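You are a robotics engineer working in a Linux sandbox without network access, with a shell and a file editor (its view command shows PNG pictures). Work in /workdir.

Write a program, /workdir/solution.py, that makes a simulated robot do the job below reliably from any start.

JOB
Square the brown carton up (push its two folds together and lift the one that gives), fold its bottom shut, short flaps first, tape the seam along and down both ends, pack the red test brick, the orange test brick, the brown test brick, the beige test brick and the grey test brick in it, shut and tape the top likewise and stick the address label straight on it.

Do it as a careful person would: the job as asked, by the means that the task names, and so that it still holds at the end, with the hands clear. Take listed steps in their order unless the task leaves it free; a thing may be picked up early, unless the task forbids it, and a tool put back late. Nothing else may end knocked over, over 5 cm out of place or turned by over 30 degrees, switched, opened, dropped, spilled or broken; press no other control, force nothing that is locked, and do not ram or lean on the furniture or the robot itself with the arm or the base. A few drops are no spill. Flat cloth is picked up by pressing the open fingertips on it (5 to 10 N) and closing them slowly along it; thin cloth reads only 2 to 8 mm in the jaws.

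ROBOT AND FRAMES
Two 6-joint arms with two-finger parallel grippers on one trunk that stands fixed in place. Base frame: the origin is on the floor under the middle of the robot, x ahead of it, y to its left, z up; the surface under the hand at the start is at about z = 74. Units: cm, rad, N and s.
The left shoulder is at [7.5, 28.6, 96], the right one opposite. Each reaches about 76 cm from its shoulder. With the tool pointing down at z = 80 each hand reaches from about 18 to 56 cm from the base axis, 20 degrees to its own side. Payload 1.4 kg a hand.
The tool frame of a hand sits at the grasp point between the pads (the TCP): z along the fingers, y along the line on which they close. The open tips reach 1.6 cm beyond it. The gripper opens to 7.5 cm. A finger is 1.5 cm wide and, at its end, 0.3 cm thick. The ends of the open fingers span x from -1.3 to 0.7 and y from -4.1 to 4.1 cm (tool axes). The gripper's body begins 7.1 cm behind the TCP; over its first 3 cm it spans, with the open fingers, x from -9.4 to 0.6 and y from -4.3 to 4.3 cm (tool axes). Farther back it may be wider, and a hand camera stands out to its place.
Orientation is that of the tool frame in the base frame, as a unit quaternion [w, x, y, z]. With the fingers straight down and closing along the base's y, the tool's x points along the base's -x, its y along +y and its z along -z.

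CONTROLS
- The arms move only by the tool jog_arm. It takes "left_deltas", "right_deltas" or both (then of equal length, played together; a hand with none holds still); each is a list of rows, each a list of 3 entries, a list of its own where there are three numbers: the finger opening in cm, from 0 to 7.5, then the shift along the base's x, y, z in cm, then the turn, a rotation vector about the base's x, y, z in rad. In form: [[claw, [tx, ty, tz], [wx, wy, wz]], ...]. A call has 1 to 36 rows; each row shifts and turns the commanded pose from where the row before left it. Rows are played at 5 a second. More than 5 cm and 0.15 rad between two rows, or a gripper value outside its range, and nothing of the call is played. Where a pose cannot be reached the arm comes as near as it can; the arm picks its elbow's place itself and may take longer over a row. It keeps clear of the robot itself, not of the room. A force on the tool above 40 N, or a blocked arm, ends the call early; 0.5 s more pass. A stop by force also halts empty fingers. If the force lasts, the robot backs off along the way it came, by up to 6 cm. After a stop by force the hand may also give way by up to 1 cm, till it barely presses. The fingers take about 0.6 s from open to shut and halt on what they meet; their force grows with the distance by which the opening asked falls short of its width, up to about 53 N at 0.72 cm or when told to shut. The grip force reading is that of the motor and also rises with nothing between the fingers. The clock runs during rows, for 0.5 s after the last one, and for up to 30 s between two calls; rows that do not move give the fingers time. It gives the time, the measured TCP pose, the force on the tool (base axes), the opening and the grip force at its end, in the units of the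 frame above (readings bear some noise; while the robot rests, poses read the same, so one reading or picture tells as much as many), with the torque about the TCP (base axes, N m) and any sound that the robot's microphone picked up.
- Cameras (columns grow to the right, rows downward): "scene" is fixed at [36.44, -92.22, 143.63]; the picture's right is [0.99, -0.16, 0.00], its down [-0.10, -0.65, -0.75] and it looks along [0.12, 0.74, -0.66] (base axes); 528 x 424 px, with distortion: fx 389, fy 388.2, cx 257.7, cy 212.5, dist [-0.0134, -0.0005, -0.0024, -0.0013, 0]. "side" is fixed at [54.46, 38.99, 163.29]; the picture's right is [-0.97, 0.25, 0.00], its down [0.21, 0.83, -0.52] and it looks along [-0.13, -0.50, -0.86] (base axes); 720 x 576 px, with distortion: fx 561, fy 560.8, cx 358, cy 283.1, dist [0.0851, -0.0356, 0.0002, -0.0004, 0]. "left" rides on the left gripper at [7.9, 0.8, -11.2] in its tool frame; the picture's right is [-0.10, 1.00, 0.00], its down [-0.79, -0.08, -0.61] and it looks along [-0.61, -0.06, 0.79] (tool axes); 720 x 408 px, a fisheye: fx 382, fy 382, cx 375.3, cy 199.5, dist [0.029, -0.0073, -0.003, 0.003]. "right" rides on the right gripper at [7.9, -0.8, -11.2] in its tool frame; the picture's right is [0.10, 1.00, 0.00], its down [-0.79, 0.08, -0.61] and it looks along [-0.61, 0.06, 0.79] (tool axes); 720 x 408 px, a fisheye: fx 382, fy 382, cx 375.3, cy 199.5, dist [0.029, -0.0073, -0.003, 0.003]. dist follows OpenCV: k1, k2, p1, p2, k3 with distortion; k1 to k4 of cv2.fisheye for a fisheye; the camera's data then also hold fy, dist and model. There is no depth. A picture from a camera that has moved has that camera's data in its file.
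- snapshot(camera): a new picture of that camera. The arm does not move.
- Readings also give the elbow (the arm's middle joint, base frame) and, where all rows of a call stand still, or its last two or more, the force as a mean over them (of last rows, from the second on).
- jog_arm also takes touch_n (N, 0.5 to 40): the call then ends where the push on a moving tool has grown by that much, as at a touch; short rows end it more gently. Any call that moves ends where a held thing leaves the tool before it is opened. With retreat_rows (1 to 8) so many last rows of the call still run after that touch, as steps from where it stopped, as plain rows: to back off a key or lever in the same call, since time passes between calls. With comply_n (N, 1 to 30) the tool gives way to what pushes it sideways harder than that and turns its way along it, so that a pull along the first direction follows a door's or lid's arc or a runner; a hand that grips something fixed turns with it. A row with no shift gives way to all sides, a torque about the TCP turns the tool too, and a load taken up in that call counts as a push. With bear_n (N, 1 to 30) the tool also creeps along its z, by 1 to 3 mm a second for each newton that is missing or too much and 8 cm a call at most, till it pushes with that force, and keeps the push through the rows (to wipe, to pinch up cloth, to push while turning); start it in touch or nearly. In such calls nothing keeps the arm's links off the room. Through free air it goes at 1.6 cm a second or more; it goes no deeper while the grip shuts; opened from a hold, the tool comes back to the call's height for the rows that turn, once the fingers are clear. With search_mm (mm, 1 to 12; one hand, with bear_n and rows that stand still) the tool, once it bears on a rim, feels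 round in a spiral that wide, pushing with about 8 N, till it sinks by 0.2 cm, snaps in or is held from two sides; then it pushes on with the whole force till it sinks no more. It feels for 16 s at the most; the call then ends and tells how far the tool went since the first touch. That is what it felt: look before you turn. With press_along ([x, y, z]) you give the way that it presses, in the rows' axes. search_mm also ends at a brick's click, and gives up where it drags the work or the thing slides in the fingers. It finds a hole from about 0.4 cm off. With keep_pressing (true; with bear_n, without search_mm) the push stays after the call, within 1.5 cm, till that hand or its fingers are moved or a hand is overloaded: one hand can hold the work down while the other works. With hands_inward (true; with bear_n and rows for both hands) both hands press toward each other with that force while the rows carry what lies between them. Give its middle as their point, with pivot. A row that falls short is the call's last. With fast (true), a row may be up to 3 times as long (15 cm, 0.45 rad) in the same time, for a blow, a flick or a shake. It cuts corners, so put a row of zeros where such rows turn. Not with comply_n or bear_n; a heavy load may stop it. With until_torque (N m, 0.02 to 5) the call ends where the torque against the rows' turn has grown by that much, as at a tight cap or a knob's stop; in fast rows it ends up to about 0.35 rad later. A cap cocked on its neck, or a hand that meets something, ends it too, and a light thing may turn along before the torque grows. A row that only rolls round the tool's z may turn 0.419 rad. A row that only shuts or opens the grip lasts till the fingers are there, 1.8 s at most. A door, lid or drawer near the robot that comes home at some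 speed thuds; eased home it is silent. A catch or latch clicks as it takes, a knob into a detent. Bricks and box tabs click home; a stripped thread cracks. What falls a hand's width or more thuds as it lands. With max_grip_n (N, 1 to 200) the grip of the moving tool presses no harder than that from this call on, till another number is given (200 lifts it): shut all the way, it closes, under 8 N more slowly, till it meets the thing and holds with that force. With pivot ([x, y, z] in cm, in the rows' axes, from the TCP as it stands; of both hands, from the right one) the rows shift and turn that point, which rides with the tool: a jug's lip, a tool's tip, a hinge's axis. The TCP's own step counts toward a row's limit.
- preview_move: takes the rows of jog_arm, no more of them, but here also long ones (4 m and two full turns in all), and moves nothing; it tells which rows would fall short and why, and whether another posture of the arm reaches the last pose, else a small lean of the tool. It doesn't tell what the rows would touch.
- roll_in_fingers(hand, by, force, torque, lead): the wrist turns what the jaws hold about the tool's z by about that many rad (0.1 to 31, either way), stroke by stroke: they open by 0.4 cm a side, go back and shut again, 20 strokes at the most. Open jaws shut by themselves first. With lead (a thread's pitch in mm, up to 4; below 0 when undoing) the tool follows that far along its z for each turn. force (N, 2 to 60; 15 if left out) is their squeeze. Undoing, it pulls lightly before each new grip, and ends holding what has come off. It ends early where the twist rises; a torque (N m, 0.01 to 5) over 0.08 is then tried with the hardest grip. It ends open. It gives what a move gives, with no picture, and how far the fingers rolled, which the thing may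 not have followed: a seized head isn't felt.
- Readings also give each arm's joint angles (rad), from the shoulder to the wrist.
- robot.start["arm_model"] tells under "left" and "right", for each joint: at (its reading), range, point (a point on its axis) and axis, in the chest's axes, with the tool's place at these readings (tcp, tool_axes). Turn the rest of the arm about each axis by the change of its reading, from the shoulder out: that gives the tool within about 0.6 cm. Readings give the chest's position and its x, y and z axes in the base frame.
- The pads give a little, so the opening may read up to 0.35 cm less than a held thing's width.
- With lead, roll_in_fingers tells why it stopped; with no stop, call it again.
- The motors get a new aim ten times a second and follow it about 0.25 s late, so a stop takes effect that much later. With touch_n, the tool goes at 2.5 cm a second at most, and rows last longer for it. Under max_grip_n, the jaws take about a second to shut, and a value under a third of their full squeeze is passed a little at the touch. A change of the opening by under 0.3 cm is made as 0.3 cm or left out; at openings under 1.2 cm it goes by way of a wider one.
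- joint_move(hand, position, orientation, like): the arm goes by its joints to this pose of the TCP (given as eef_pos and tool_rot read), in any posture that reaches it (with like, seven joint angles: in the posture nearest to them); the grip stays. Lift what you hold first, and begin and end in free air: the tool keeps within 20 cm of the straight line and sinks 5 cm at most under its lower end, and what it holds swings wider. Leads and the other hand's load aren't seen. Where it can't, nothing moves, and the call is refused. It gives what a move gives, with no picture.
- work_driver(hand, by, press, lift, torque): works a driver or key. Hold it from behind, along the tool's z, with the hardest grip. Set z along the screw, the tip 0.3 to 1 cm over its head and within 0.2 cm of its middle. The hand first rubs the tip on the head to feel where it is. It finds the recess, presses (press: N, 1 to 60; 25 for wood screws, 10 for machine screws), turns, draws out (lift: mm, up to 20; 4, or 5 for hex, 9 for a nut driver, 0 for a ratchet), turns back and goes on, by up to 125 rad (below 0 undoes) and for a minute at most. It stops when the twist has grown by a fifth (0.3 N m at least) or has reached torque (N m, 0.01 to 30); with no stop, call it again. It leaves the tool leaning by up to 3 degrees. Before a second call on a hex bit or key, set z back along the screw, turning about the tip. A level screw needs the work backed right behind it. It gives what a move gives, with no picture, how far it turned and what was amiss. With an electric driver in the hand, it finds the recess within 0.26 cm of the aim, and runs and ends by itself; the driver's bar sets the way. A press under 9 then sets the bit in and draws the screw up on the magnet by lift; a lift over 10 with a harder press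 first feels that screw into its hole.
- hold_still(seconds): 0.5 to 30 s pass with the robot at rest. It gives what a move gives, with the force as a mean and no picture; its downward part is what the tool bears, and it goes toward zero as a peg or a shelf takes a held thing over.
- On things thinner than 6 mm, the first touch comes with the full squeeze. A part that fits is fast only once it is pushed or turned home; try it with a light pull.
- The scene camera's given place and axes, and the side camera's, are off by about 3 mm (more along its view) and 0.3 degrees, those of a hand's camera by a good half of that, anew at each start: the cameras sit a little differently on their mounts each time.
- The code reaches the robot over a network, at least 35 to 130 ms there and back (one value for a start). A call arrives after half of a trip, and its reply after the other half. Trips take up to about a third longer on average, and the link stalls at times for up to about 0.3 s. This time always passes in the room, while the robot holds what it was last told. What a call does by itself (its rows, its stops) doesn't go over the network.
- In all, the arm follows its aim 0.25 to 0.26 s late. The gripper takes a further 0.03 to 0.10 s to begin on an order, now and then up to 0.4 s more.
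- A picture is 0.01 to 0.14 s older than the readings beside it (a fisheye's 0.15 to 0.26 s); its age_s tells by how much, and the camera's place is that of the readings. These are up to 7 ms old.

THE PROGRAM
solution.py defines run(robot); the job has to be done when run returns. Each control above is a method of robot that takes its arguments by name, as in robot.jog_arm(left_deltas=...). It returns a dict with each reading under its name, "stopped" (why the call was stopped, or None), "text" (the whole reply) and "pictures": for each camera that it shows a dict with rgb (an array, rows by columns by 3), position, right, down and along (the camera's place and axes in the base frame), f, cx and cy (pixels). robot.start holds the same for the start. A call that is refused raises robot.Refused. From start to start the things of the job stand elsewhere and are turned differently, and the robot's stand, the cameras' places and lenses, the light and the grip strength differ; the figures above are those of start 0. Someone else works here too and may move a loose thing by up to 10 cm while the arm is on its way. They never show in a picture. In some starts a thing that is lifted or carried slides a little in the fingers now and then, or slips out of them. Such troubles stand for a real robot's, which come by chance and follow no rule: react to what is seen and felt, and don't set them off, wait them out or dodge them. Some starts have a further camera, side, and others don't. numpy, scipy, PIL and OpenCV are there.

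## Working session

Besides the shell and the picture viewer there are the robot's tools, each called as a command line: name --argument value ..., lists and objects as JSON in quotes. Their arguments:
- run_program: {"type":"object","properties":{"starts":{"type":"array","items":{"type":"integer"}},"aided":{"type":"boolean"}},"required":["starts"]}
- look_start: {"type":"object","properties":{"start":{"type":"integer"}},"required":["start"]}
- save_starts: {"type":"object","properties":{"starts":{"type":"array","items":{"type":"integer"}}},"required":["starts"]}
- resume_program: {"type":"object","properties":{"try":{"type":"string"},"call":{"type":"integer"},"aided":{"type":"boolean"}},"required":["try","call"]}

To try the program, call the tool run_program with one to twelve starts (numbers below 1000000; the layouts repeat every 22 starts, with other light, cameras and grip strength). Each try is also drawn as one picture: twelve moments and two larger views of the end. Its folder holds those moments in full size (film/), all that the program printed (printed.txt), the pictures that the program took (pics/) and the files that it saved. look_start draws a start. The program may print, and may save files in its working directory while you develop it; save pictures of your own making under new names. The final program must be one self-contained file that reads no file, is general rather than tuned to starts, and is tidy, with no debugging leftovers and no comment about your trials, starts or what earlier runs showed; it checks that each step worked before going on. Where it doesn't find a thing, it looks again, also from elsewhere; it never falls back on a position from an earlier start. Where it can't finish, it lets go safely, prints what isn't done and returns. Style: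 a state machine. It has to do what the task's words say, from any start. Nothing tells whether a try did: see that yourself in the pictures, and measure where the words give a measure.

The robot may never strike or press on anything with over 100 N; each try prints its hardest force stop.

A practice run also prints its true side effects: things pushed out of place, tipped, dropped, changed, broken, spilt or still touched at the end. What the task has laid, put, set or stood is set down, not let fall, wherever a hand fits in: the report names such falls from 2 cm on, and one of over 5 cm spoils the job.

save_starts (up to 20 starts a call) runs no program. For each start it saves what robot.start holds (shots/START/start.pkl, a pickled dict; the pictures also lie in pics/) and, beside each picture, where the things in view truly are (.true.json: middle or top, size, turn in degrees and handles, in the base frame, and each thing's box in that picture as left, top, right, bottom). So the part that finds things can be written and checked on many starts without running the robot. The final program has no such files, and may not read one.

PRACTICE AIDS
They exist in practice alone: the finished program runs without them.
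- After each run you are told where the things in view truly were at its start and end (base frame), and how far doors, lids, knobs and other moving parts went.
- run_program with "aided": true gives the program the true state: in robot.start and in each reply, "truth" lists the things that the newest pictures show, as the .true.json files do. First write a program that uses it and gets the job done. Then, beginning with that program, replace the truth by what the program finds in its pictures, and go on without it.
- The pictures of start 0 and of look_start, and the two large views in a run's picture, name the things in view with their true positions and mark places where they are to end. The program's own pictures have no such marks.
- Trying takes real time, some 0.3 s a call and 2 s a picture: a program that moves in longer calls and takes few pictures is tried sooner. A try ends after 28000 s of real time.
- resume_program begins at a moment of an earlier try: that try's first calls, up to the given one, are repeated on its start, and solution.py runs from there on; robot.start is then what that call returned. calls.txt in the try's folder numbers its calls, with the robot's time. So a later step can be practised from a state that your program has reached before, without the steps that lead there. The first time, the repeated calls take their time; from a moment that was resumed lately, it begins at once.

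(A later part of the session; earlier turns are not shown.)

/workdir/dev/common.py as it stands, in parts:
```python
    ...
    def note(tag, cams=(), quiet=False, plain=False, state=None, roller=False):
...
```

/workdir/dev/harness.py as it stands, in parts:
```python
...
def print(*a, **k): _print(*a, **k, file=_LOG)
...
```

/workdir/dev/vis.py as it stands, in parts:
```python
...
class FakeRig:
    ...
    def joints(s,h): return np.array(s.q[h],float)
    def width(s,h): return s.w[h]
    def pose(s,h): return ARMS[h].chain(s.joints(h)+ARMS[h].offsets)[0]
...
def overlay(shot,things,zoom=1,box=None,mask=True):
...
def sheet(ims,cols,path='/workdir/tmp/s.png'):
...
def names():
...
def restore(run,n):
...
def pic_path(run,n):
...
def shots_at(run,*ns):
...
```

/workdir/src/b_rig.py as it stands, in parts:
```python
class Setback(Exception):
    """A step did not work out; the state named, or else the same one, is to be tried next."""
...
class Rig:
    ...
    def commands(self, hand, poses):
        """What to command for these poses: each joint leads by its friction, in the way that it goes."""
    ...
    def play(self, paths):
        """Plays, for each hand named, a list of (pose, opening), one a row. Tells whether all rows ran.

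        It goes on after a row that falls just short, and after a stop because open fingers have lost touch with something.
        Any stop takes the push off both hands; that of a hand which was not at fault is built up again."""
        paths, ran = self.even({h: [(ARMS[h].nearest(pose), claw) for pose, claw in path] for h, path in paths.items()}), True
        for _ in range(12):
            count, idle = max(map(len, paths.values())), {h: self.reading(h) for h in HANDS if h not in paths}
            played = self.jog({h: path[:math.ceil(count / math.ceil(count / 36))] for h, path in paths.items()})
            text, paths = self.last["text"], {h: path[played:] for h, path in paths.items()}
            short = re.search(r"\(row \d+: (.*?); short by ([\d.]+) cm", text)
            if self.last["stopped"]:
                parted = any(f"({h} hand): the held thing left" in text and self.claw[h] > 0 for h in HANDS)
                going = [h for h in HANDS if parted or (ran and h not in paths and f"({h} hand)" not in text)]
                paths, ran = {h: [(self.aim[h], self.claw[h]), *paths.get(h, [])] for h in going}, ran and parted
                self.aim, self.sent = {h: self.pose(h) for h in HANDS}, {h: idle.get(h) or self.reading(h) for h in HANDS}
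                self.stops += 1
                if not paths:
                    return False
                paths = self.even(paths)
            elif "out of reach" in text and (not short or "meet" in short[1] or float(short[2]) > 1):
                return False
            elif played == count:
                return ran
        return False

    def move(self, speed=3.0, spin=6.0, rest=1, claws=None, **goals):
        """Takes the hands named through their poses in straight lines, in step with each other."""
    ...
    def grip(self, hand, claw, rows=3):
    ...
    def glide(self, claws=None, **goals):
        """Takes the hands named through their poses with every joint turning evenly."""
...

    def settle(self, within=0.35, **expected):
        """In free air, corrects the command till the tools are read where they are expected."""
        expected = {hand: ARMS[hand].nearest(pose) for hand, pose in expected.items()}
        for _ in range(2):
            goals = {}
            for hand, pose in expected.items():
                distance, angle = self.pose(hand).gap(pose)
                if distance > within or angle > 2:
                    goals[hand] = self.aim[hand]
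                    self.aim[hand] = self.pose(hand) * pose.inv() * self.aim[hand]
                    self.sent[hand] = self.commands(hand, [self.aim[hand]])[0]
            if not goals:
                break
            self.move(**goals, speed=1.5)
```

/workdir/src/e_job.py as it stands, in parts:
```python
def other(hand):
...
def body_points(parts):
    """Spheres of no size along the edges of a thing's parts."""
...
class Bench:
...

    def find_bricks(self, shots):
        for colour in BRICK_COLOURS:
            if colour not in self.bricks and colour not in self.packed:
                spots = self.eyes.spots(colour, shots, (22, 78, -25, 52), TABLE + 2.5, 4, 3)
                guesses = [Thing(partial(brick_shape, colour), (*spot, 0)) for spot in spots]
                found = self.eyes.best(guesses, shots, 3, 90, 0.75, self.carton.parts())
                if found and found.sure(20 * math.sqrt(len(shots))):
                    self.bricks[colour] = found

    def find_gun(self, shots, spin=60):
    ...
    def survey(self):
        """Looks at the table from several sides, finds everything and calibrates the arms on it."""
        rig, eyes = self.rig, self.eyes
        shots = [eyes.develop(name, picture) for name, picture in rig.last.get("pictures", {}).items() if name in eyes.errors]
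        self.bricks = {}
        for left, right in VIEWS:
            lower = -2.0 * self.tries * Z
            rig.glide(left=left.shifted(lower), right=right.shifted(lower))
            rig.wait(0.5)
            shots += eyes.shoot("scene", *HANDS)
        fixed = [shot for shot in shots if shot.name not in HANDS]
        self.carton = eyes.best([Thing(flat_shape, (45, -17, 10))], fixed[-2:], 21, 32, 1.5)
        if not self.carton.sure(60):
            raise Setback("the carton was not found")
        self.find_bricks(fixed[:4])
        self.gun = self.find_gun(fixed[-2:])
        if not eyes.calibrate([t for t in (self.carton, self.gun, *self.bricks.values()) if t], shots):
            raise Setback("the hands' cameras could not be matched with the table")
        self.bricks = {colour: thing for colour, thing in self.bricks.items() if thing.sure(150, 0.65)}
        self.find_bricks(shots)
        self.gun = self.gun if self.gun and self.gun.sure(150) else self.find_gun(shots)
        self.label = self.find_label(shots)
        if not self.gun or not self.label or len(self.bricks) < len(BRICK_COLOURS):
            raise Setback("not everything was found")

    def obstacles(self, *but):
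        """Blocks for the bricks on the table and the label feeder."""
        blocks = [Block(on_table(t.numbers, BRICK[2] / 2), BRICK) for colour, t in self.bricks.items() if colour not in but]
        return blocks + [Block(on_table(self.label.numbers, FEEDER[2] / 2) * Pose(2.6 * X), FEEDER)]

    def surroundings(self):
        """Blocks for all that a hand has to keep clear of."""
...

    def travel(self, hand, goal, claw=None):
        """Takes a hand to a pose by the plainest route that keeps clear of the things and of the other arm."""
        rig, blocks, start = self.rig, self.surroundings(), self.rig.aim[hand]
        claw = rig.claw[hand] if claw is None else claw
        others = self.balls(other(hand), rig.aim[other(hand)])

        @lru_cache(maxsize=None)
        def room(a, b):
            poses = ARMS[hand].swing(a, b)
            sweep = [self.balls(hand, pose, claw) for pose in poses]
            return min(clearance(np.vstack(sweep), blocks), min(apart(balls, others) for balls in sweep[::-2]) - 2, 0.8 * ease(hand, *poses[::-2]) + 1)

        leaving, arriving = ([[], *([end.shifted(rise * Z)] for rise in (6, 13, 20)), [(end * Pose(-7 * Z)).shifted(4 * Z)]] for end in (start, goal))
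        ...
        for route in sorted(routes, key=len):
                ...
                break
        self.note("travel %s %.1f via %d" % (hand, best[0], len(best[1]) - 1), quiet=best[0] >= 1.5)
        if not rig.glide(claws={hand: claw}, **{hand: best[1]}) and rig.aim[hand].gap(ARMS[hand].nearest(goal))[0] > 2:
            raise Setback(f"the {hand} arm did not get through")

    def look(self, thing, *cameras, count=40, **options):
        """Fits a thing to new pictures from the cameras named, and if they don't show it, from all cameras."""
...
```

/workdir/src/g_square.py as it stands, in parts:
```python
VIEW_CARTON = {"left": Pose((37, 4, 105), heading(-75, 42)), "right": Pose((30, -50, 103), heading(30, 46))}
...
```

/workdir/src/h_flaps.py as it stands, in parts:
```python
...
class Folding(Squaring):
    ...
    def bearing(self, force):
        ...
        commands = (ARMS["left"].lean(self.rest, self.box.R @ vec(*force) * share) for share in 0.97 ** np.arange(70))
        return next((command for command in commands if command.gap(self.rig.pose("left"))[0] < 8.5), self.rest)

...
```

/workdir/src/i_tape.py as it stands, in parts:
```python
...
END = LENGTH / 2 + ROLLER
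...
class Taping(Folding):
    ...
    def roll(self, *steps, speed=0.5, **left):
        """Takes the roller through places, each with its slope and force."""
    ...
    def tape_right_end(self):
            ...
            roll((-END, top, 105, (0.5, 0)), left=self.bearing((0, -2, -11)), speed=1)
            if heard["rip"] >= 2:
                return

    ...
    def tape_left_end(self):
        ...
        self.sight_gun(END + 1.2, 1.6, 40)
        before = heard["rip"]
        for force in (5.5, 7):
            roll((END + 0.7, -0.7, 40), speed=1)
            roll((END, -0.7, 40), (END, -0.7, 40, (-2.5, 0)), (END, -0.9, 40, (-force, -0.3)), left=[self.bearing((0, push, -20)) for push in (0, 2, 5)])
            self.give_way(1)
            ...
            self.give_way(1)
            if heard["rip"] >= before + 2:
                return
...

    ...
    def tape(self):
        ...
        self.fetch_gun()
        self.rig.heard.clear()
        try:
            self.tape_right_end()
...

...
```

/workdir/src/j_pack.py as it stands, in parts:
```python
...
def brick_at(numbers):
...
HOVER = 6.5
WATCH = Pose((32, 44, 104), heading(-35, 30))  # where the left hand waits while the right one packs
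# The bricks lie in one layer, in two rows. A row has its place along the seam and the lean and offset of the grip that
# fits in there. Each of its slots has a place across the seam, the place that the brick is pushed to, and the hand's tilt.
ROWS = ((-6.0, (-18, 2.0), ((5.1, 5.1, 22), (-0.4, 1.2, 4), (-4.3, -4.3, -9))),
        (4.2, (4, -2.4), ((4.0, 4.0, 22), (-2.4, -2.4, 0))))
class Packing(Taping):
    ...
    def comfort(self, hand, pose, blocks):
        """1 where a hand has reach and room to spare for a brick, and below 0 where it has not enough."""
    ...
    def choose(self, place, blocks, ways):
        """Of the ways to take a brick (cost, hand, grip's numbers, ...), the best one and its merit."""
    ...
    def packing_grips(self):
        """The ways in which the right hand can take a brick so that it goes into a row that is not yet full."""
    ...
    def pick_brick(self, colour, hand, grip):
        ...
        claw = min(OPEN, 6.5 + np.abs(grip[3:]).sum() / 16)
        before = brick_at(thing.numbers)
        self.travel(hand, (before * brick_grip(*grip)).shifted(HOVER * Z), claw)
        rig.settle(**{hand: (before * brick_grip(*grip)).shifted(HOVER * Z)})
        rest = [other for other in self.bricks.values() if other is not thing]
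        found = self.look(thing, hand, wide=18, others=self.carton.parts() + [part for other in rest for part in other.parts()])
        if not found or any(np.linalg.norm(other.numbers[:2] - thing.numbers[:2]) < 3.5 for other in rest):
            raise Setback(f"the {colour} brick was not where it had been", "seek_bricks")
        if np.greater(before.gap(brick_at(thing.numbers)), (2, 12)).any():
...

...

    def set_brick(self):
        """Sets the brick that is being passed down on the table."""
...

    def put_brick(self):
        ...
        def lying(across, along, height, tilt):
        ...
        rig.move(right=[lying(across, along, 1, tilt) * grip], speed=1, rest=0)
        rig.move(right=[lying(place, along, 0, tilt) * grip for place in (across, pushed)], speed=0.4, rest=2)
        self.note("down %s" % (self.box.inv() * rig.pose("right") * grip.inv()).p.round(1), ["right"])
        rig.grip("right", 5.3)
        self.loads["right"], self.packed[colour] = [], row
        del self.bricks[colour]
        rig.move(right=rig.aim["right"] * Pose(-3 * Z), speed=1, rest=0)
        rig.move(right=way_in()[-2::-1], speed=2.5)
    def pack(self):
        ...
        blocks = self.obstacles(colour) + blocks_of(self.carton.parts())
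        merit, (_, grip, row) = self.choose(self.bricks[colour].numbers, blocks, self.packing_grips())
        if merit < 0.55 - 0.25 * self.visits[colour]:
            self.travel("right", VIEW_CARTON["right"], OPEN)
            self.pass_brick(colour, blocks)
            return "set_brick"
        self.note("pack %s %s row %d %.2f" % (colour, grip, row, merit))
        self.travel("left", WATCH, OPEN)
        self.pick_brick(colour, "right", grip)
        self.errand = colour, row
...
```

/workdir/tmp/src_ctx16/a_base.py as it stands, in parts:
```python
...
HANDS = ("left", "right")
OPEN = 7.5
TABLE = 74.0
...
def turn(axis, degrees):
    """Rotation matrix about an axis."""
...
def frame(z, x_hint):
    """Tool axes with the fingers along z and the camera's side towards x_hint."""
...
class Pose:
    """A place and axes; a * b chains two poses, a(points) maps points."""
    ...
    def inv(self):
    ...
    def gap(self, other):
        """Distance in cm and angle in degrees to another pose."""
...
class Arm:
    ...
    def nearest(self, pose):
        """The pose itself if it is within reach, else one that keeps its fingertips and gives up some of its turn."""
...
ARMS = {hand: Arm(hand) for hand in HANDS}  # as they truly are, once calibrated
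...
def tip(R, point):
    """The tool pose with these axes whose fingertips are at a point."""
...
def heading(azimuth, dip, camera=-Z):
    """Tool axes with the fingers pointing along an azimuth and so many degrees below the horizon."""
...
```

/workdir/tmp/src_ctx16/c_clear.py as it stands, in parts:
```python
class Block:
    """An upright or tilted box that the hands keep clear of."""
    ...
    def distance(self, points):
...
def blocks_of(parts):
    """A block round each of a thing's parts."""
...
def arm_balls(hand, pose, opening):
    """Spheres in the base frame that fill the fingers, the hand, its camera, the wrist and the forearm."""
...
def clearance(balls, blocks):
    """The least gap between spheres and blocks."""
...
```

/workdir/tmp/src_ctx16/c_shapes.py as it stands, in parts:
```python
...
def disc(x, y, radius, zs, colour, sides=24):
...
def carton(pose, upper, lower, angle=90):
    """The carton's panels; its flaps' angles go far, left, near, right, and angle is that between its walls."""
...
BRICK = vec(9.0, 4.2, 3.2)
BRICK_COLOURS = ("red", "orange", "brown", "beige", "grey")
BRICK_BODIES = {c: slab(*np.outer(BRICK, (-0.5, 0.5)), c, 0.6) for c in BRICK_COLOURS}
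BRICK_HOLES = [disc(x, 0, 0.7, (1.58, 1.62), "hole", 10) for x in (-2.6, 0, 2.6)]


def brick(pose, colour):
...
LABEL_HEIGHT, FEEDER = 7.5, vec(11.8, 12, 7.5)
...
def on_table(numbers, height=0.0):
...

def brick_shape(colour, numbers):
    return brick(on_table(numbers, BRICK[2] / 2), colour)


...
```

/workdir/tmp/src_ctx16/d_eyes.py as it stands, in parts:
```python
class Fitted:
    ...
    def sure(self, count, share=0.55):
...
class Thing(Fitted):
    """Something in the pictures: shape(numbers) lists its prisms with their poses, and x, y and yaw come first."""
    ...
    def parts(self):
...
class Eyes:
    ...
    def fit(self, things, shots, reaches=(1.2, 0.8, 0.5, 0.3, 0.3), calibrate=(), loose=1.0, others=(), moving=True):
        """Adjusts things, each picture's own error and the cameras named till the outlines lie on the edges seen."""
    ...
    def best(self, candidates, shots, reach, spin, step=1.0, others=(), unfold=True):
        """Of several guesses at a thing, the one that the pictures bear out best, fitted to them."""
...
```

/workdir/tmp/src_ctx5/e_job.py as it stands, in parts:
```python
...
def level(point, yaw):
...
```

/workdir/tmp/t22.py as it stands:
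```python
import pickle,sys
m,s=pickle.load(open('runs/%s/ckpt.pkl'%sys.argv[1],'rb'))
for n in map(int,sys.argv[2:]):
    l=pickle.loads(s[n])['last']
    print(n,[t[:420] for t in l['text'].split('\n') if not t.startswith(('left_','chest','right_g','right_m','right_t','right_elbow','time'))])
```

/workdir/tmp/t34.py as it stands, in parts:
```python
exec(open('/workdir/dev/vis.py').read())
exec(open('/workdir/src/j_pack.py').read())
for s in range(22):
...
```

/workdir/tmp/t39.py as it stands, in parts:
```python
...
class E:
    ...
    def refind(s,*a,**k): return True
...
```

```bash
cd /workdir; python3 tmp/t22.py 075_start247 394 395 396 397 398 399 400 401 | cut -c1-420; python3 - <<'E'
exec(open('/workdir/dev/vis.py').read())
r='075_start247'
for n in (397,398,399,400):
    j=restore(r,n); b=brick_at(restore(r,398).bricks['grey'].numbers); p=j.rig.pose('right'); a=j.rig.aim['right']; w=j.rig.width('right')
    print(n,'tips',[b.inv()(p((0,s*w/2,1.6))).round(1) for s in (1,-1)],'aim',[b.inv()(a((0,s*w/2,1.6))).round(1) for s in (1,-1)],w, np.round(j.rig.joints('right')))
cv2.imwrite('/workdir/tmp/s.png',cv2.imread(pic_path(r,397)))
E
```

```text
394 ['right_eef_pos: [54.46, -5.88, 83.5]', 'right_wrist_force: [5.9, 1.5, -0.7]', 'right_joint angles: [0.49, 0.908, 0.0, 1.112, 0.74, 1.454, -0.923]', "right joints allow a turn about the tool's z of: [2.967, -1.047]", 'stops so far: 1']
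395 ['right_eef_pos: [54.46, -6.2, 84.36]', 'right_wrist_force: [6.2, 3.5, -0.7]', 'right_joint angles: [0.492, 0.846, 0.0, 1.203, 0.663, 1.478, -0.92]', "right joints allow a turn about the tool's z of: [2.967, -1.047]", 'stops so far: 1']
396 ['right_eef_pos: [54.29, -6.04, 84.09]', 'right_wrist_force: [-3.4, -1.7, 0.3]', 'right_joint angles: [0.497, 0.848, 0.0, 1.21, 0.656, 1.482, -0.922]', "right joints allow a turn about the tool's z of: [2.967, -1.047]", 'stops so far: 1']
397 ['right_eef_pos: [54.29, -6.04, 84.09]', 'right_wrist_force: [-3.4, -1.7, 0.3]', 'right_joint angles: [0.497, 0.848, 0.0, 1.21, 0.656, 1.482, -0.922]', "right joints allow a turn about the tool's z of: [2.967, -1.047]", 'stops so far: 1']
398 ['right_eef_pos: [54.99, -5.89, 81.55]', 'right_wrist_force: [0.2, 0.7, 10.1]', 'right_joint angles: [0.508, 0.874, 0.0, 1.286, 0.51, 1.525, -0.916]', "right joints allow a turn about the tool's z of: [2.967, -1.047]", 'stops so far: 1']
399 ['right_eef_pos: [55.62, -6.12, 81.35]', 'right_wrist_force: [-15.7, -3.7, 17.2]', 'right_joint angles: [0.501, 0.923, 0.0, 1.197, 0.579, 1.539, -0.915]', "right joints allow a turn about the tool's z of: [3.142, -1.047]", 'stops so far: 1']
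400 ['right_eef_pos: [57.61, -6.68, 81.4]', 'right_wrist_force: [-6.0, -2.6, 16.4]', 'right_joint angles: [0.478, 0.937, 0.0, 1.19, 0.511, 1.541, -0.929]', "right joints allow a turn about the tool's z of: [3.142, -1.047]", 'stops so far: 1']
401 ['right_eef_pos: [56.12, -6.71, 80.17]', 'right_wrist_force: [-9.2, -3.7, 14.4]', 'right_joint angles: [0.483, 0.944, 0.0, 1.204, 0.55, 1.518, -0.934]', "right joints allow a turn about the tool's z of: [3.142, -1.047]", 'stops so far: 1']
397 tips [array([0.1, 3.4, 5.6]), array([ 0.1, -3.7,  7.8])] aim [array([-0. ,  3.6,  5.2]), array([-0. , -3.6,  7.2])] 7.48 [ 28.  49.  69.  38.  85. -53.]
398 tips [array([0.4, 2.6, 2.9]), array([ 0.3, -4.4,  5.4])] aim [array([-0. ,  4.2, -0. ]), array([-0., -3.,  2.])] 7.48 [ 29.  50.  74.  29.  87. -52.]
399 tips [array([0.1, 2. , 2.7]), array([ 0. , -5. ,  5.1])] aim [array([-0.5,  3.4, -2.8]), array([-0.4, -3.8, -1. ])] 7.44 [ 29.  53.  69.  33.  88. -52.]
400 tips [array([-0.1, -3.3,  3.8]), array([-0.1, -4. ,  4.1])] aim [array([-0.5,  0.2, -2. ]), array([-0.5, -0.6, -1.8])] 0.76 [ 27.  54.  68.  29.  88. -53.]
```

View /workdir/tmp/s.png

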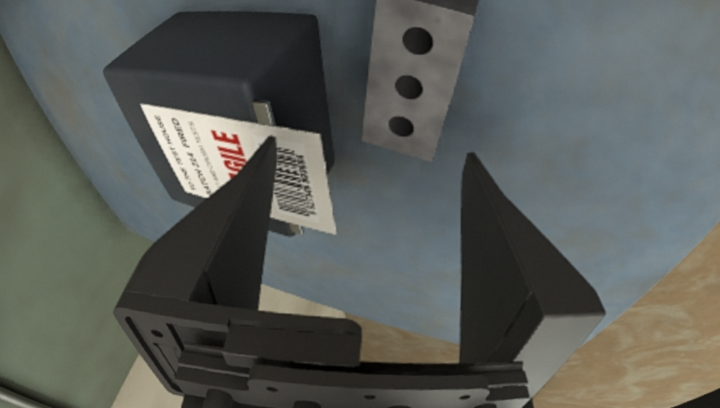

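```bash
cd /workdir; python3 - <<'E'
exec(open('/workdir/dev/vis.py').read())
r='075_start247'
j=restore(r,398); print(j.label.numbers, j.carton.numbers.round(1), {c:t.numbers.round(1) for c,t in j.bricks.items()})
N=names()
for n in (397,398,399):
  j=restore(r,n)
  for tag,pose in (('meas',j.rig.pose('right')),('aim',j.rig.aim['right'])):
    B=arm_balls('right',pose,7.5)
    out=[]
    for i,b in enumerate(j.surroundings()):
        d=b.distance(B[:,:3])-B[:,3]; k=d.argmin()
        if d[k]<2: out.append('%d:%s %.1f'%(i,N[k],d[k]))
    print(n,tag,out)
print(len(j.surroundings()))
E
grep -i -E "feeder|label" runs/075_start247/log.txt | head -3; ls runs/075_start247/film
```

```text
[62.93 -2.36  0.31] [ 43.7 -31.9  26.8  92.1   0.1   6.2   0.5   2.2] {'grey': array([54.6, -6.5, 83.5])}
397 meas ['8:cam 2.0']
397 aim ['3:fin 1.8', '8:cam 1.9']
398 meas ['2:fin 1.3', '3:fin 0.4']
398 aim ['0:fin 1.4', '2:fin 1.0', '3:fin 1.7', '8:cam 1.4']
399 meas ['2:fin 0.9', '3:fin -0.3']
399 aim ['0:fin -1.4', '2:fin 1.0', '3:fin 0.7']
19
Gave up at seek_bricks. Not done: packing the grey brick, shutting and taping the top, sticking the label on, putting the tape gun back.
00_0s.png
01_80s.png
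02_190s.png
03_340s.png
04_517s.png
05_619s.png
06_787s.png
07_980s.png
08_1043s.png
09_1091s.png
10_1160s.png
11_1201s.png
```

```bash
cd /workdir; cp -r src tmp/src_ctx17; python3 - <<'E'
import re
def sub(f,a,b,n=1):
    s=open(f).read(); assert s.count(a)>=1,(f,a); assert n==0 or s.count(a)==n,(f,a,s.count(a)); open(f,'w').write(s.replace(a,b))
# shapes
sub('src/c_shapes.py','''BRICK_HOLES = [disc(x, 0, 0.7, (1.58, 1.62), "hole", 10) for x in (-2.6, 0, 2.6)]
''','''BRICK_HOLES = [disc(x, 0, 0.7, (1.58, 1.62), "hole", 10) for x in (-2.6, 0, 2.6)]
STANCES = {"flat": np.eye(3), "on its side": turn(X, 90), "on end": turn(Y, 90)}
''')
sub('src/c_shapes.py','''def brick_shape(colour, numbers):
    return brick(on_table(numbers, BRICK[2] / 2), colour)
''','''def brick_shape(colour, numbers, stance="flat"):
    R = STANCES[stance]
    return brick(on_table(numbers, np.abs(R[2]) @ BRICK / 2) * Pose(R=R), colour)[:None if stance == "flat" else 1]
''')
# bench
sub('src/e_job.py','''    def find_bricks(self, shots):
        for colour in BRICK_COLOURS:
            if colour not in self.bricks and colour not in self.packed:
                spots = self.eyes.spots(colour, shots, (22, 78, -25, 52), TABLE + 2.5, 4, 3)
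                guesses = [Thing(partial(brick_shape, colour), (*spot, 0)) for spot in spots]
                found = self.eyes.best(guesses, shots, 3, 90, 0.75, self.carton.parts())
                if found and found.sure(20 * math.sqrt(len(shots))):
                    self.bricks[colour] = found
''','''    def find_bricks(self, shots, stances=("flat",)):
        for colour in BRICK_COLOURS:
            if colour in self.bricks or colour in self.packed:
                continue
            spots, fits = self.eyes.spots(colour, shots, (22, 78, -25, 52), TABLE + 2.5, 4, 3), []
            for stance in stances:
                guesses = [Thing(partial(brick_shape, colour, stance=stance), (*spot, 0)) for spot in spots]
                found = self.eyes.best(guesses, shots, 3, 90, 0.75, self.carton.parts())
                if found and found.sure(20 * math.sqrt(len(shots))):
                    fits.append(found)
                    if found.sure(0, 0.88):
                        break
            if fits:
                self.bricks[colour] = max(fits, key=lambda fit: fit.matched ** 2 / fit.seen)
''')
sub('src/e_job.py','''        """Blocks for the bricks on the table and the label feeder."""
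        blocks = [Block(on_table(t.numbers, BRICK[2] / 2), BRICK) for colour, t in self.bricks.items() if colour not in but]
        return blocks + [Block(on_table(self.label.numbers, FEEDER[2] / 2) * Pose(2.6 * X), FEEDER)]
''','''        """Blocks for the bricks on the table, the label feeder and the label that sticks out of it."""
        feeder = on_table(self.label.numbers, FEEDER[2] / 2)
        bricks = blocks_of(thing.parts()[0] for colour, thing in self.bricks.items() if colour not in but)
        return [*bricks, Block(feeder * Pose(2.6 * X), FEEDER), Block(feeder, (11.4, 7.6, LABEL_HEIGHT))]
''')
sub('src/e_job.py','''    def travel(self, hand, goal, claw=None):
        """Takes a hand to a pose by the plainest route that keeps clear of the things and of the other arm."""
        rig, blocks, start = self.rig, self.surroundings(), self.rig.aim[hand]
        claw = rig.claw[hand] if claw is None else claw
        others''','''    def route(self, hand, goal, claw):
        """The plainest way to a pose that keeps a hand clear of the things and of the other arm."""
        rig, blocks, start = self.rig, self.surroundings(), self.rig.aim[hand]
        others''')
sub('src/e_job.py','''        if not rig.glide(claws={hand: claw}, **{hand: best[1]}) and rig.aim[hand].gap(ARMS[hand].nearest(goal))[0] > 2:
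            raise Setback(f"the {hand} arm did not get through")
''','''        if best[0] < min(0, room(start, start), room(goal, goal)) - 2 - self.tries:
            raise Setback(f"the {hand} arm has no clear way", "seek_carton" if self.visits["slide_carton"] else None)
        return best[1]

    def travel(self, hand, goal, claw=None):
        """Takes a hand to a pose; where the arm falls short on the way, it goes on from there by a new route."""
        rig = self.rig
        claw = rig.claw[hand] if claw is None else claw
        for _ in range(3):
            if rig.glide(claws={hand: claw}, **{hand: self.route(hand, goal, claw)}) or rig.aim[hand].gap(ARMS[hand].nearest(goal))[0] < 2:
                return
            if rig.last["stopped"]:
                break
            rig.catch_up(hand, rig.pose(hand))
        raise Setback(f"the {hand} arm did not get through")
''')
# rig
sub('src/b_rig.py','''    def settle(self, within=0.35, **expected):''','''    def catch_up(self, hand, aim):
        """In free air, takes the standing command to be the one for this aim."""
        self.aim[hand] = aim
        self.sent[hand] = self.commands(hand, [aim])[0]

    def settle(self, within=0.35, **expected):''')
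sub('src/b_rig.py','''                    self.aim[hand] = self.pose(hand) * pose.inv() * self.aim[hand]
                    self.sent[hand] = self.commands(hand, [self.aim[hand]])[0]
''','''                    self.catch_up(hand, self.pose(hand) * pose.inv() * self.aim[hand])
''')
sub('src/b_rig.py','''        It goes on after a row that falls just short, and after a stop because open fingers have lost touch with something.
''','''        It goes on after a row that falls just short, and, a little wider, after open fingers have lost touch with something.
''')
sub('src/b_rig.py','''                parted = any(f"({h} hand): the held thing left" in text and self.claw[h] > 0 for h in HANDS)
                going = [h for h in HANDS if parted or (ran and h not in paths and f"({h} hand)" not in text)]
                paths, ran = {h: [(self.aim[h], self.claw[h]), *paths.get(h, [])] for h in going}, ran and parted
''','''                parted = [h for h in HANDS if f"({h} hand): the held thing left" in text and self.claw[h] > 0]
                going = [h for h in HANDS if parted or (ran and h not in paths and f"({h} hand)" not in text)]
                paths, ran = {h: [(self.aim[h], self.claw[h]), *paths.get(h, [])] for h in going}, ran and bool(parted)
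                for h in parted:
                    paths[h] = [(pose, max(claw, min(self.claw[h] + 0.35, OPEN)) if claw else 0) for pose, claw in paths[h]]
''')
# flaps, tape
sub('src/h_flaps.py','[0] < 8.5), self.rest)','[0] < 8.0), self.rest)')
sub('src/i_tape.py','''            roll((END + 0.7, -0.7, 40), speed=1)
            roll((END, -0.7, 40), (END, -0.7, 40, (-2.5, 0)), (END, -0.9, 40, (-force, -0.3)), left''','''            roll((END + 0.7, -1.5, 40), speed=1)
            roll((END, -1.5, 40), (END, -1.5, 40, (-2.5, 0)), (END, -1.7, 40, (-force, -0.3)), left''')
sub('src/i_tape.py','''        before = heard["rip"]
''','''        heard.clear()
''')
sub('src/i_tape.py','''if heard["rip"] >= before + 2:''','''if heard["rip"] >= 2:''')
# packing
sub('src/j_pack.py','''WATCH = Pose((32, 44, 104), heading(-35, 30))  # where the left hand waits while the right one packs
''','''ASIDE = {"left": Pose((32, 44, 104), heading(-35, 30)), "right": VIEW_CARTON["right"]}  # where a hand waits for the other
''')
sub('src/j_pack.py','''(-4.3, -4.3, -9))''','''(-4.6, -4.6, -9))''')
sub('src/j_pack.py','''        before = brick_at(thing.numbers)
        self.travel(hand, (before''','''        before = brick_at(thing.numbers)
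        self.travel(other(hand), ASIDE[other(hand)], OPEN)
        self.travel(hand, (before''')
sub('src/j_pack.py','''        rest = [other for other in self.bricks.values() if other is not thing]
        found = self.look(thing, hand, wide=18, others=self.carton.parts() + [part for other in rest for part in other.parts()])
        if not found or any(np.linalg.norm(other.numbers[:2] - thing.numbers[:2]) < 3.5 for other in rest):
''','''        rest = [one for one in self.bricks.values() if one is not thing]
        found = self.look(thing, hand, wide=18, others=self.carton.parts() + [part for one in rest for part in one.parts()])
        if not found or any(np.linalg.norm(one.numbers[:2] - thing.numbers[:2]) < 3.5 for one in rest):
''')
sub('src/j_pack.py','''        rig.move(right=[lying(place, along, 0, tilt) * grip for place in (across, pushed)], speed=0.4, rest=2)
''','''        rig.move(right=[lying(place, along, 0, tilt) * grip for place in (across, pushed)], speed=0.4, rest=2)
        for shift in (1.2, 2.0):
            if (rig.pose("right") * grip.inv()).p[2] > lying(across, along, 1.7, tilt).p[2]:
                self.note("rides on another")
                rig.move(right=[lying(across - shift, along + shift * (row - 0.5), height, tilt) * grip for height in (2, 0)], speed=0.4, rest=2)
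''')
sub('src/j_pack.py','''    def set_brick(self):''','''    def lay_brick_down(self, colour, blocks):
        """Tips a brick that stands on end over with the closed fingertips, towards free table."""
        x, y, yaw = self.bricks[colour].numbers

        def stroke(way, spin, lean):
            R = turn(Z, spin) @ turn(Y, lean) @ frame(-Z, X)
            return [level((x, y, TABLE), way) * tip(R, (along, 0, height)) for along, height in ((-5.5, 12), (-5.5, 7.3), (3.2, 7.3), (3.2, 12))]

        def merit(choice):
            hand, way, spin, lean = choice
            lands = on_table((x, y, way))(6.5 * X)
            points = body_points(brick_shape(colour, (*lands[:2], way)))
            room = min(points[:, 0].min() - 30, clearance(points, blocks), *(self.comfort(hand, pose, blocks) for pose in stroke(way, spin, lean)[1:3]))
            return room - math.hypot(lands[0] - 45, lands[1] - 5) / 100 - abs(lean) / 200

        hand, *way = max(itertools.product(HANDS, (yaw, yaw + 180), (0, 90, 180, 270), (0, 20, -20)), key=merit)
        self.note("tip %s %s %s %.2f" % (colour, hand, way, merit((hand, *way))))
        self.travel(other(hand), ASIDE[other(hand)], OPEN)
        self.travel(hand, stroke(*way)[0], 0)
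        self.rig.move(**{hand: stroke(*way)}, speed=1)

    def set_brick(self):''')
sub('src/j_pack.py','''        merit, (_, grip, row) = self.choose(self.bricks[colour].numbers, blocks, self.packing_grips())
        if merit < 0.55 - 0.25 * self.visits[colour]:
            self.travel("right", VIEW_CARTON["right"], OPEN)
''','''        if self.bricks[colour].parts()[0][0].p[2] > TABLE + 4:
            self.lay_brick_down(colour, blocks)
            raise Setback(f"the {colour} brick stood on end", "seek_bricks")
        merit, (_, grip, row) = self.choose(self.bricks[colour].numbers, blocks, self.packing_grips())
        if merit < 0.55 - 0.25 * self.visits[colour]:
''')
sub('src/j_pack.py','''        self.travel("left", WATCH, OPEN)
''','')
sub('src/z_job.py','''        self.bricks = {}
        self.find_bricks(shots)
''','''        self.eyes.refind(self.carton, shots, 60)
        self.bricks = {}
        self.find_bricks(shots, STANCES)
''')
E
grep -n "WATCH\|VIEW_CARTON =" src/*; cat src/k_label.py; cat tmp/full.py; cat dev/common.py
```

```text
src/g_square.py:3:VIEW_CARTON = {"left": Pose((37, 4, 105), heading(-75, 42)), "right": Pose((30, -50, 103), heading(30, 46))}
src/k_label.py:116:        self.travel("left", WATCH, OPEN)


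LABEL_LENGTH, BITE = 11.4, 1.4  # BITE is how far the fingertips take the label's free edge
LABEL_ACROSS = 3.6  # the label's middle from the seam
LABEL_THIRD = slab((0, LABEL_LENGTH / 3), (-3.8, 3.8), (-0.02, 0.02), "white", 0.6)


def label_grip(side, skew, aside, dip=0.0, rise=0.0):
    """The tool in the label's frame, with one finger under its near edge; side is where the camera goes."""
    return tip(heading(skew, dip, side * (turn(Z, skew) @ Y)), (BITE - LABEL_LENGTH / 2, aside, rise))


def held_label(hand, grip, numbers):
    """The label in the fingers: slid and turned in their plane by three numbers, sagging sideways by a fourth and bent by two more."""
    pinch = Pose((BITE - LABEL_LENGTH / 2 + numbers[0], grip[2] + numbers[1], 0), turn(Z, numbers[2]) @ turn(X, numbers[3]))
    poses = [hand * label_grip(*grip).inv() * pinch * Pose((-BITE, -grip[2], 0))]
    for bend in numbers[4:]:
        poses.append(poses[-1] * Pose(LABEL_LENGTH / 3 * X, turn(Y, bend)))
    return [(pose, LABEL_THIRD) for pose in poses]


def stuck_label(numbers):
    return [(on_table(numbers, WALL + 2 * BOARD), LABEL)]


class Labelling(Packing):
    """The left hand peels the label off its feeder and lays it on the carton, and the right one rubs it down."""

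    def label_place(self, along):
        """The label's frame on the far top flap, with its pinched end to the left."""
        return self.box * level((LABEL_ACROSS, along, BOARD), -90)

    def label_way(self):
        """The grip with which the left hand can both peel the label and lay it, and where along the seam it goes."""
        feeder, blocks = on_table(self.label.numbers, LABEL_HEIGHT), self.surroundings()

        def merit(way):
            *grip, along = way
            pinch, laid = feeder * label_grip(*grip, 18), self.label_place(along) * label_grip(*grip, 22, 0.8)
            poses = pinch, pinch * Pose(-4 * Z), pinch.shifted(feeder.R @ vec(-9.5, 0, 3)), laid, laid.shifted(7 * Z)
            worth = ARMS["left"].margin(*poses) / 10
            if worth > 0:
                balls = np.vstack([arm_balls("left", pose, 3)[-40:] for pose in poses[:3]])
                worth = min(worth, ease("left", *poses) / 8, clearance(balls, blocks) / 1.5, 1)
            return 2 * worth - abs(grip[1]) / 100 - abs(grip[2]) / 25 - along / 20

        way = max(((side, skew, aside, along) for side in (1, -1) for skew in range(-60, 31, 10)
                   for aside in (0, -2.3 * np.sign(skew)) for along in (0, 2, 4)), key=merit)
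        self.note("label way %s %.2f" % (np.round(way, 1), merit(way)))
        return way[:3], way[3]

    def fetch_label(self):
        rig = self.rig
        self.check_place()
        self.label_grip, self.label_along = grip, _ = self.label_way()

        def pinch():
            return on_table(self.label.numbers, LABEL_HEIGHT) * label_grip(*grip, 18)

        if not self.approach("left", self.label, lambda: (pinch() * Pose(-6 * Z)).shifted(2.5 * Z), 3.2, cameras=("left", "scene")):
            raise Setback("the label was not where it had been", "seek_label")
        rig.move(left=pinch() * Pose(-3 * Z), speed=1)
        rig.settle(left=pinch() * Pose(-3 * Z))
        rig.move(left=pinch(), speed=0.6, rest=2)
        self.note("at label", ["left"])
        rig.grip("left", 0)
        back = -on_table(self.label.numbers).R[:, 0]
        rig.move(left=[pinch().shifted(far * back + rise * Z) for far, rise in ((2.5, 0.4), (9.5, 3), (11, 9))], speed=0.7, rest=3)
        self.loads["left"] = held_label(Pose(), grip, (0, 0, 0, 0, 14, 6))
        if not self.find_held_label():
            rig.grip("left", 3.2)
            self.loads["left"] = []
            raise Setback("the label is not in the fingers", "seek_label")

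    def find_held_label(self):
        """How the label sits in the left hand, or None if it isn't there."""
        shape, shots, fits = partial(held_label, self.rig.pose("left"), self.label_grip), self.eyes.shoot(*self.eyes.fixed, "right"), []
        for yaw, sag in itertools.product((0, -10, 10), (0, -9, 9)):
            fits.append(Thing(shape, (0, 0, yaw, 5 * self.label_grip[2] + sag, 14, 6), (0.6, 0.6, 8, 12, 10, 10)))
            self.eyes.fit(fits[-1:], shots, (2.0, 1.5, 1.2, 0.8, 0.5, 0.3))
        label = max(fits, key=lambda fit: fit.matched ** 2 / max(fit.seen, 1))
        self.note("held label %s %d/%d" % (label.numbers, label.matched, label.seen))
        return label if label.sure(20, 0.45) else None

    def rubber(self, across, along, height=0.0, push=0.0):
        """The right fingertips on the label, at a place from its middle."""
        return self.at("right", heading(20, 58), (LABEL_ACROSS + across, self.label_along + along, BOARD + height), (0, 0, -push))

    def stick_label(self):
        """Lets the label's drooping end touch first and lays the rest down; the right hand holds it while the left lets go."""
        rig, slid = self.rig, np.zeros(3)

        def laid(height, short=0.0, dip=22):
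            off = Pose((BITE - LABEL_LENGTH / 2, self.label_grip[2], 0))
            place = self.label_place(self.label_along) * (off * level((*slid[:2], 0), slid[2]) * off.inv()).inv()
            return place * Pose(short * X) * label_grip(*self.label_grip, dip, height)

        for _ in range(2):
            self.ready({"left": 0, "right": OPEN}, lambda: {"left": laid(9, 1.5, 12), "right": VIEW_CARTON["right"]})
            label = self.find_held_label()
            if not label:
                self.loads["left"] = []
                raise Setback("the label has been lost", "seek_label")
            slid, before = label.numbers[:3] if label.sure(35, 0.68) else slid, slid
            if np.abs((slid - before) / (1, 1, 4)).max() < 1:
                break
        rig.move(left=[laid(6.5, 1.2, 12), laid(3.5, 0.5, 16), laid(0.9)], speed=0.5, spin=3, rest=2)
        self.note("laid", ["scene", "left"])
        self.loads["left"] = []
        self.travel("right", self.rubber(0, -3.8, 4), 0)
        rig.move(right=[self.rubber(0, -3.8, 0.8), self.rubber(0, -3.8, push=6), self.rubber(0, -2, push=6)], speed=0.6, rest=2)
        rig.grip("left", 1.5)
        self.note("opened", ["scene"])
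        rig.move(left=[laid(0.9, -3), laid(4, -8)], speed=0.7)
        self.note("left off", ["scene"])
        self.travel("left", WATCH, OPEN)

    def rub_label(self):
        """Strokes the label down along its middle and both its sides, then looks whether it lies straight."""
        rig = self.rig
        for across, start in ((0, -2), (-2.6, -2), (2.6, -2)):
            rig.move(right=[self.rubber(across, start, 1), self.rubber(across, start, push=6)], speed=1)
            rig.move(right=[self.rubber(across, along, push=6) for along in (-4.9, 5)], speed=0.8, rest=2)
            rig.move(right=self.rubber(across, 5, 1.5), speed=1.5)
        self.inspect()
        place = self.label_place(self.label_along)
        label = Thing(stuck_label, (*place.p[:2], yaw_of(place)))
        if not self.look(label, "scene", *HANDS, wide=5):
            raise Setback("the label is not seen on the carton", "seek_label")
        self.note("label on top %s" % np.round([*self.box.inv()(on_table(label.numbers).p)[:2], wrap(label.numbers[2] - yaw_of(place), 180)], 1))
def experiment(spy, rig):
    job = make_job(spy, rig); spy.stop.update(states=(), fails=6)
    state = job.work(); print('== END', state, '#%d' % spy.n)
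    if state == 'done': job.leave()
    job.report(state)


_T0 = _time.time()


def go(spy, rig, state='survey', until=(), fails=4):
    job = make_job(spy, rig); spy.stop.update(states=until, fails=fails); print('== END', job.work(state), '#%d' % spy.n); return job


def freeze(o):
    if isinstance(o, Pose): return ('@pose', o.p.copy(), o.R.copy())
    if isinstance(o, Thing): return ('@thing', freeze({k: (v.copy() if isinstance(v, np.ndarray) else v) for k, v in o.__dict__.items()}))
    if isinstance(o, partial): return ('@partial', freeze(o.func), freeze(list(o.args)))
    if callable(o): return ('@f', o.__name__)
    if isinstance(o, Counter): return Counter(o)
    if isinstance(o, dict): return {k: freeze(v) for k, v in o.items()}
    if isinstance(o, list): return [freeze(v) for v in o]
    if isinstance(o, tuple): return ('@tuple', [freeze(v) for v in o])
    if isinstance(o, Prism): return ('@prism', dict(o.__dict__))
    if isinstance(o, Block): return ('@block', freeze(o.pose), o.half * 2)
    return o


def thaw(o):
    if isinstance(o, tuple) and o and isinstance(o[0], str):
        if o[0] == '@pose': return Pose(o[1], o[2])
        if o[0] == '@thing': t = Thing.__new__(Thing); t.__dict__.update(thaw(o[1])); return t
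        if o[0] == '@partial': return partial(thaw(o[1]), *thaw(o[2]))
        if o[0] == '@tuple': return tuple(thaw(v) for v in o[1])
        if o[0] == '@block': return Block(thaw(o[1]), o[2])
        if o[0] == '@prism': p = Prism.__new__(Prism); p.__dict__.update(o[1]); return p
        if o[0] == '@f': return globals()[o[1]]
    if isinstance(o, Counter): return o
    if isinstance(o, dict): return {k: thaw(v) for k, v in o.items()}
    if isinstance(o, list): return [thaw(v) for v in o]
    return o


def make_job(spy, rig):
    spy.verbose = False
    if not hasattr(rig, 'heard'): rig.heard = Counter()
    job = Job.__new__(Job); job.robot, job.rig = spy, rig; job.eyes = eyes = Eyes.__new__(Eyes); eyes.robot, eyes.rig = spy, rig
    if 'job' in spy.extra:
        job.__dict__.update(packed={}, holding=False, seams=0); job.__dict__.update(thaw(spy.extra['job'])); job.__dict__.setdefault('work_place', job.label and job.find_work_place()); eyes.fixed, eyes.errors, eyes.tints = spy.extra['eyes']
        for h in HANDS: ARMS[h].calibrate(spy.extra['arms'][h])
    else:
        Job.__init__(job, spy); job.rig = job.eyes.rig = rig; eyes = job.eyes; eyes.fixed = ['scene']; eyes.errors.pop('side', None); spy.extra['arms'] = {h: np.zeros(9) for h in HANDS}
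    cal = rig.calibrate
    def calibrate(h, e): spy.extra['arms'][h] = np.array(e); cal(h, e); print('   cal', h, np.round(e, 1))
    rig.calibrate = calibrate
    def snap(): spy.extra['job'] = freeze({k: v for k, v in job.__dict__.items() if k not in ('robot', 'rig', 'eyes', 'note', 'look')}); spy.extra['eyes'] = (eyes.fixed, eyes.errors, eyes.tints)
    spy.snap = snap
    job_stop = spy.stop = {'states': (), 'fails': 4}
    def note(tag, cams=(), quiet=False, plain=False, state=None, roller=False):
        if state: return state in spy.stop['states'] or sum(job.failures.values()) - spy.fails0 >= spy.stop['fails']
        if plain: return print(tag, 'from #%d' % spy.n, 'real %.0f' % (_time.time() - _T0))
        if roller: return true_roller(spy, job, tag, cams)
        if not quiet: report(spy, '#%d %s' % (spy.n, tag), cams)
    job.note = note; spy.fails0 = sum(job.failures.values())
    develop = eyes.develop
    def dev(name, pic):
        shot = develop(name, pic); shot.n = spy.n; return shot
    eyes.develop = dev
    refind = eyes.refind
    def ref(thing, shots, *a, **k):
        b = thing.numbers.copy(); ok = refind(thing, shots, *a, **k)
        print('   look', [(s.n, s.name) for s in shots], getattr(thing.shape, 'args', None) or thing.shape.__name__, ok, '%d/%d' % (thing.matched, thing.seen), thing.numbers.round(1), 'moved', (thing.numbers - b).round(1)[:3]); return ok
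    eyes.refind = ref
    return job


def steps(spy, job, *names):
    for n in names:
        for job.tries in range(3):
            print('== %s from #%d t%.0f' % (n, spy.n, job.rig.last['time']))
            try:
                getattr(job, n)(); break
            except Setback as e:
                print('   SETBACK', e, e.state)
                if e.state or job.tries == 2: return False
    print('== done #%d' % spy.n); return True


def show(spy, name):
    for t in T(spy, name): print('   ', {k: v for k, v in t.items() if k not in ('box',)})


def true_box(spy, job):
    t = T(spy, 'brown carton')
    if not t: return job.box
    t = t[0]; out = unit(vec(*(job.box.p[:2] - t['centre'][:2]), 0)); yaw = t['yaw'] + 90
    if turn(Z, yaw)[:, 0] @ out < 0: yaw += 180
    own = yaw + wrap(yaw_of(job.box) - yaw + 90, 180) * 0 + (0 if abs(wrap(yaw - yaw_of(job.box))) < 90 else 180)
    return level(vec(*t['centre'][:2], job.box.p[2]) + 8.675 * turn(Z, yaw)[:, 0], own)


def true_roller(spy, job, tag, cams):
    F = job.box.R.T @ job.rig.force('right'); n = spy.n
    for c in cams: spy.snapshot(camera=c)
    G = job.rig.pose('right') * job.gun_grip.inv(); g = T(spy, 'red tape gun'); txt = ''
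    box = true_box(spy, job); d = job.box.inv() * box
    if g and 'handles' in g[0]:
        c, h = vec(*g[0]['centre']), vec(*g[0]['handles'][0]); a, b = unit(G.R @ (vec(-13.97, 4.87, 0) - vec(-23.4, 3.3, 0))), unit(c - h)
        R = from_rotvec(np.cross(a, b)) @ G.R; t = box.inv() * Pose(c - R @ vec(-13.97, 4.87, 0), R)
        txt = 'true %s h %.0f axis %s' % (t.p.round(1), math.degrees(math.atan2(-t.R[2, 0], -t.R[1, 0])), t.R[1:, 2].round(2))
    print('   #%d' % n, tag, txt, 'F', F.round(), 'box', d.p[:2].round(1), '%.0f' % yaw_of(d), 'left', box.inv()(job.rig.pose('left')(TIP)).round(1))
```

```bash
cd /workdir; sed -i 's/self.travel("left", WATCH, OPEN)/self.travel("left", ASIDE["left"], OPEN)/' src/k_label.py
sed -i "s/return ('@partial', freeze(o.func), freeze(list(o.args)))/return ('@partial', freeze(o.func), freeze(list(o.args)), dict(o.keywords))/; s/return partial(thaw(o\[1\]), \*thaw(o\[2\]))/return partial(thaw(o[1]), *thaw(o[2]), **(o[3] if len(o) > 3 else {}))/" dev/common.py
dev/ol 075_start253 200 "== put_brick" | head -12; cat > tmp/t80.py <<'E'
exec(open('/workdir/dev/vis.py').read())
r='075_start253'
snaps=[int(l.split()[0]) for l in open(f'/workdir/runs/{r}/calls.txt') if 'snapshot' in l]
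ns=[s for s in snaps if s>266][:12]; print(ns)
for grp in (ns[:6],ns[6:12]):
    shots=[]
    for n in grp: j,x=shots_at(r,n); shots+=x
    print('carton',j.eyes.refind(j.carton,shots,60),j.carton.numbers.round(1))
    best=j.eyes.best
    def b(g,*a,**k):
        t=best(g,*a,**k)
        if t: print('    ',t.shape.args,t.shape.keywords,t.numbers.round(1),t.matched,t.seen)
        return t
    j.eyes.best=b; t0=time.time(); j.bricks={}; j.find_bricks(shots,STANCES); print({c:(t.shape.keywords,t.numbers.round(1)) for c,t in j.bricks.items()},time.time()-t0)
sheet([overlay(s,list(j.bricks.values()))[:408,:720] for s in shots],3)
E
python3 tmp/t80.py
```

```text
== put_brick t600 from #264 real 1164
#265 t603 jog r p[47.1  4.8 96.5] F[-1.  0. -1.] w0.00 stopped in row 5 (right hand): the held thing left the tool; the commanded pose is now the measured one
put_brick: the right arm did not get through
== put_brick t604 from #266 real 1171
put_brick: the brick is not in the hand
== seek_bricks t605 from #267 real 1172
seek_bricks: the red brick was not found
== seek_bricks t625 from #279 real 1208
seek_bricks: the red brick was not found
== seek_bricks t660 from #291 real 1260
seek_bricks: the red brick was not found
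== seek_bricks t689 from #303 real 1302
[271, 272, 273, 277, 278, 279, 283, 284, 285, 289, 290, 291]
carton True [ 44.5 -25.5  32.8  93.    0.4   4.5   0.1  -0.6]
     ('red',) {'stance': 'flat'} [ 49.1   5.1 -31.5] 35 170
     ('red',) {'stance': 'on its side'} [ 49.5   5.3 -24.2] 42 128
     ('red',) {'stance': 'on end'} [47.4  6.3 86.2] 130 139
     ('orange',) {'stance': 'flat'} [46.4 19.7 -2.4] 239 253
     ('brown',) {'stance': 'flat'} [ 56.4   9.8 -30.7] 275 283
     ('beige',) {'stance': 'flat'} [50.2 30.8 28.4] 216 259
     ('beige',) {'stance': 'on its side'} [49.9 30.2 28.8] 123 168
     ('beige',) {'stance': 'on end'} [47.7 29.4 29.7] 57 173
     ('grey',) {'stance': 'flat'} [69.5 20.9 48.3] 224 300
     ('grey',) {'stance': 'on its side'} [69.1 20.8 47.8] 141 202
     ('grey',) {'stance': 'on end'} [ 70.9  22.9 -39. ] 64 209
{'red': ({'stance': 'on end'}, array([47.4,  6.3, 86.2])), 'orange': ({'stance': 'flat'}, array([46.4, 19.7, -2.4])), 'brown': ({'stance': 'flat'}, array([ 56.4,   9.8, -30.7])), 'beige': ({'stance': 'flat'}, array([50.2, 30.8, 28.4])), 'grey': ({'stance': 'flat'}, array([69.5, 20.9, 48.3]))} 5.477665424346924
carton True [ 44.5 -25.5  33.   93.    0.4   4.5   0.3  -0.4]
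     ('red',) {'stance': 'flat'} [ 47.9   2.4 -83.6] 42 125
     ('red',) {'stance': 'on its side'} [47.5  9.8 78.7] 60 166
     ('red',) {'stance': 'on end'} [47.3  6.3 88.6] 155 163
     ('orange',) {'stance': 'flat'} [46.4 19.8 -2.4] 263 299
     ('orange',) {'stance': 'on its side'} [46.2 19.5 -2.2] 148 210
     ('orange',) {'stance': 'on end'} [ 43.9  19.7 -92.6] 81 200
     ('brown',) {'stance': 'flat'} [ 56.4   9.8 -30.9] 274 284
     ('beige',) {'stance': 'flat'} [50.3 31.  28.9] 143 203
     ('beige',) {'stance': 'on its side'} [49.7 29.8 25.7] 106 138
     ('beige',) {'stance': 'on end'} [52.5 32.1 28.5] 44 158
     ('grey',) {'stance': 'flat'} [69.5 21.  48.3] 213 280
     ('grey',) {'stance': 'on its side'} [69.3 21.1 47.7] 135 184
     ('grey',) {'stance': 'on end'} [ 67.9  19.2 -75. ] 70 204
{'red': ({'stance': 'on end'}, array([47.3,  6.3, 88.6])), 'orange': ({'stance': 'flat'}, array([46.4, 19.8, -2.4])), 'brown': ({'stance': 'flat'}, array([ 56.4,   9.8, -30.9])), 'beige': ({'stance': 'flat'}, array([50.3, 31. , 28.9])), 'grey': ({'stance': 'flat'}, array([69.5, 21. , 48.3]))} 6.328660726547241
```

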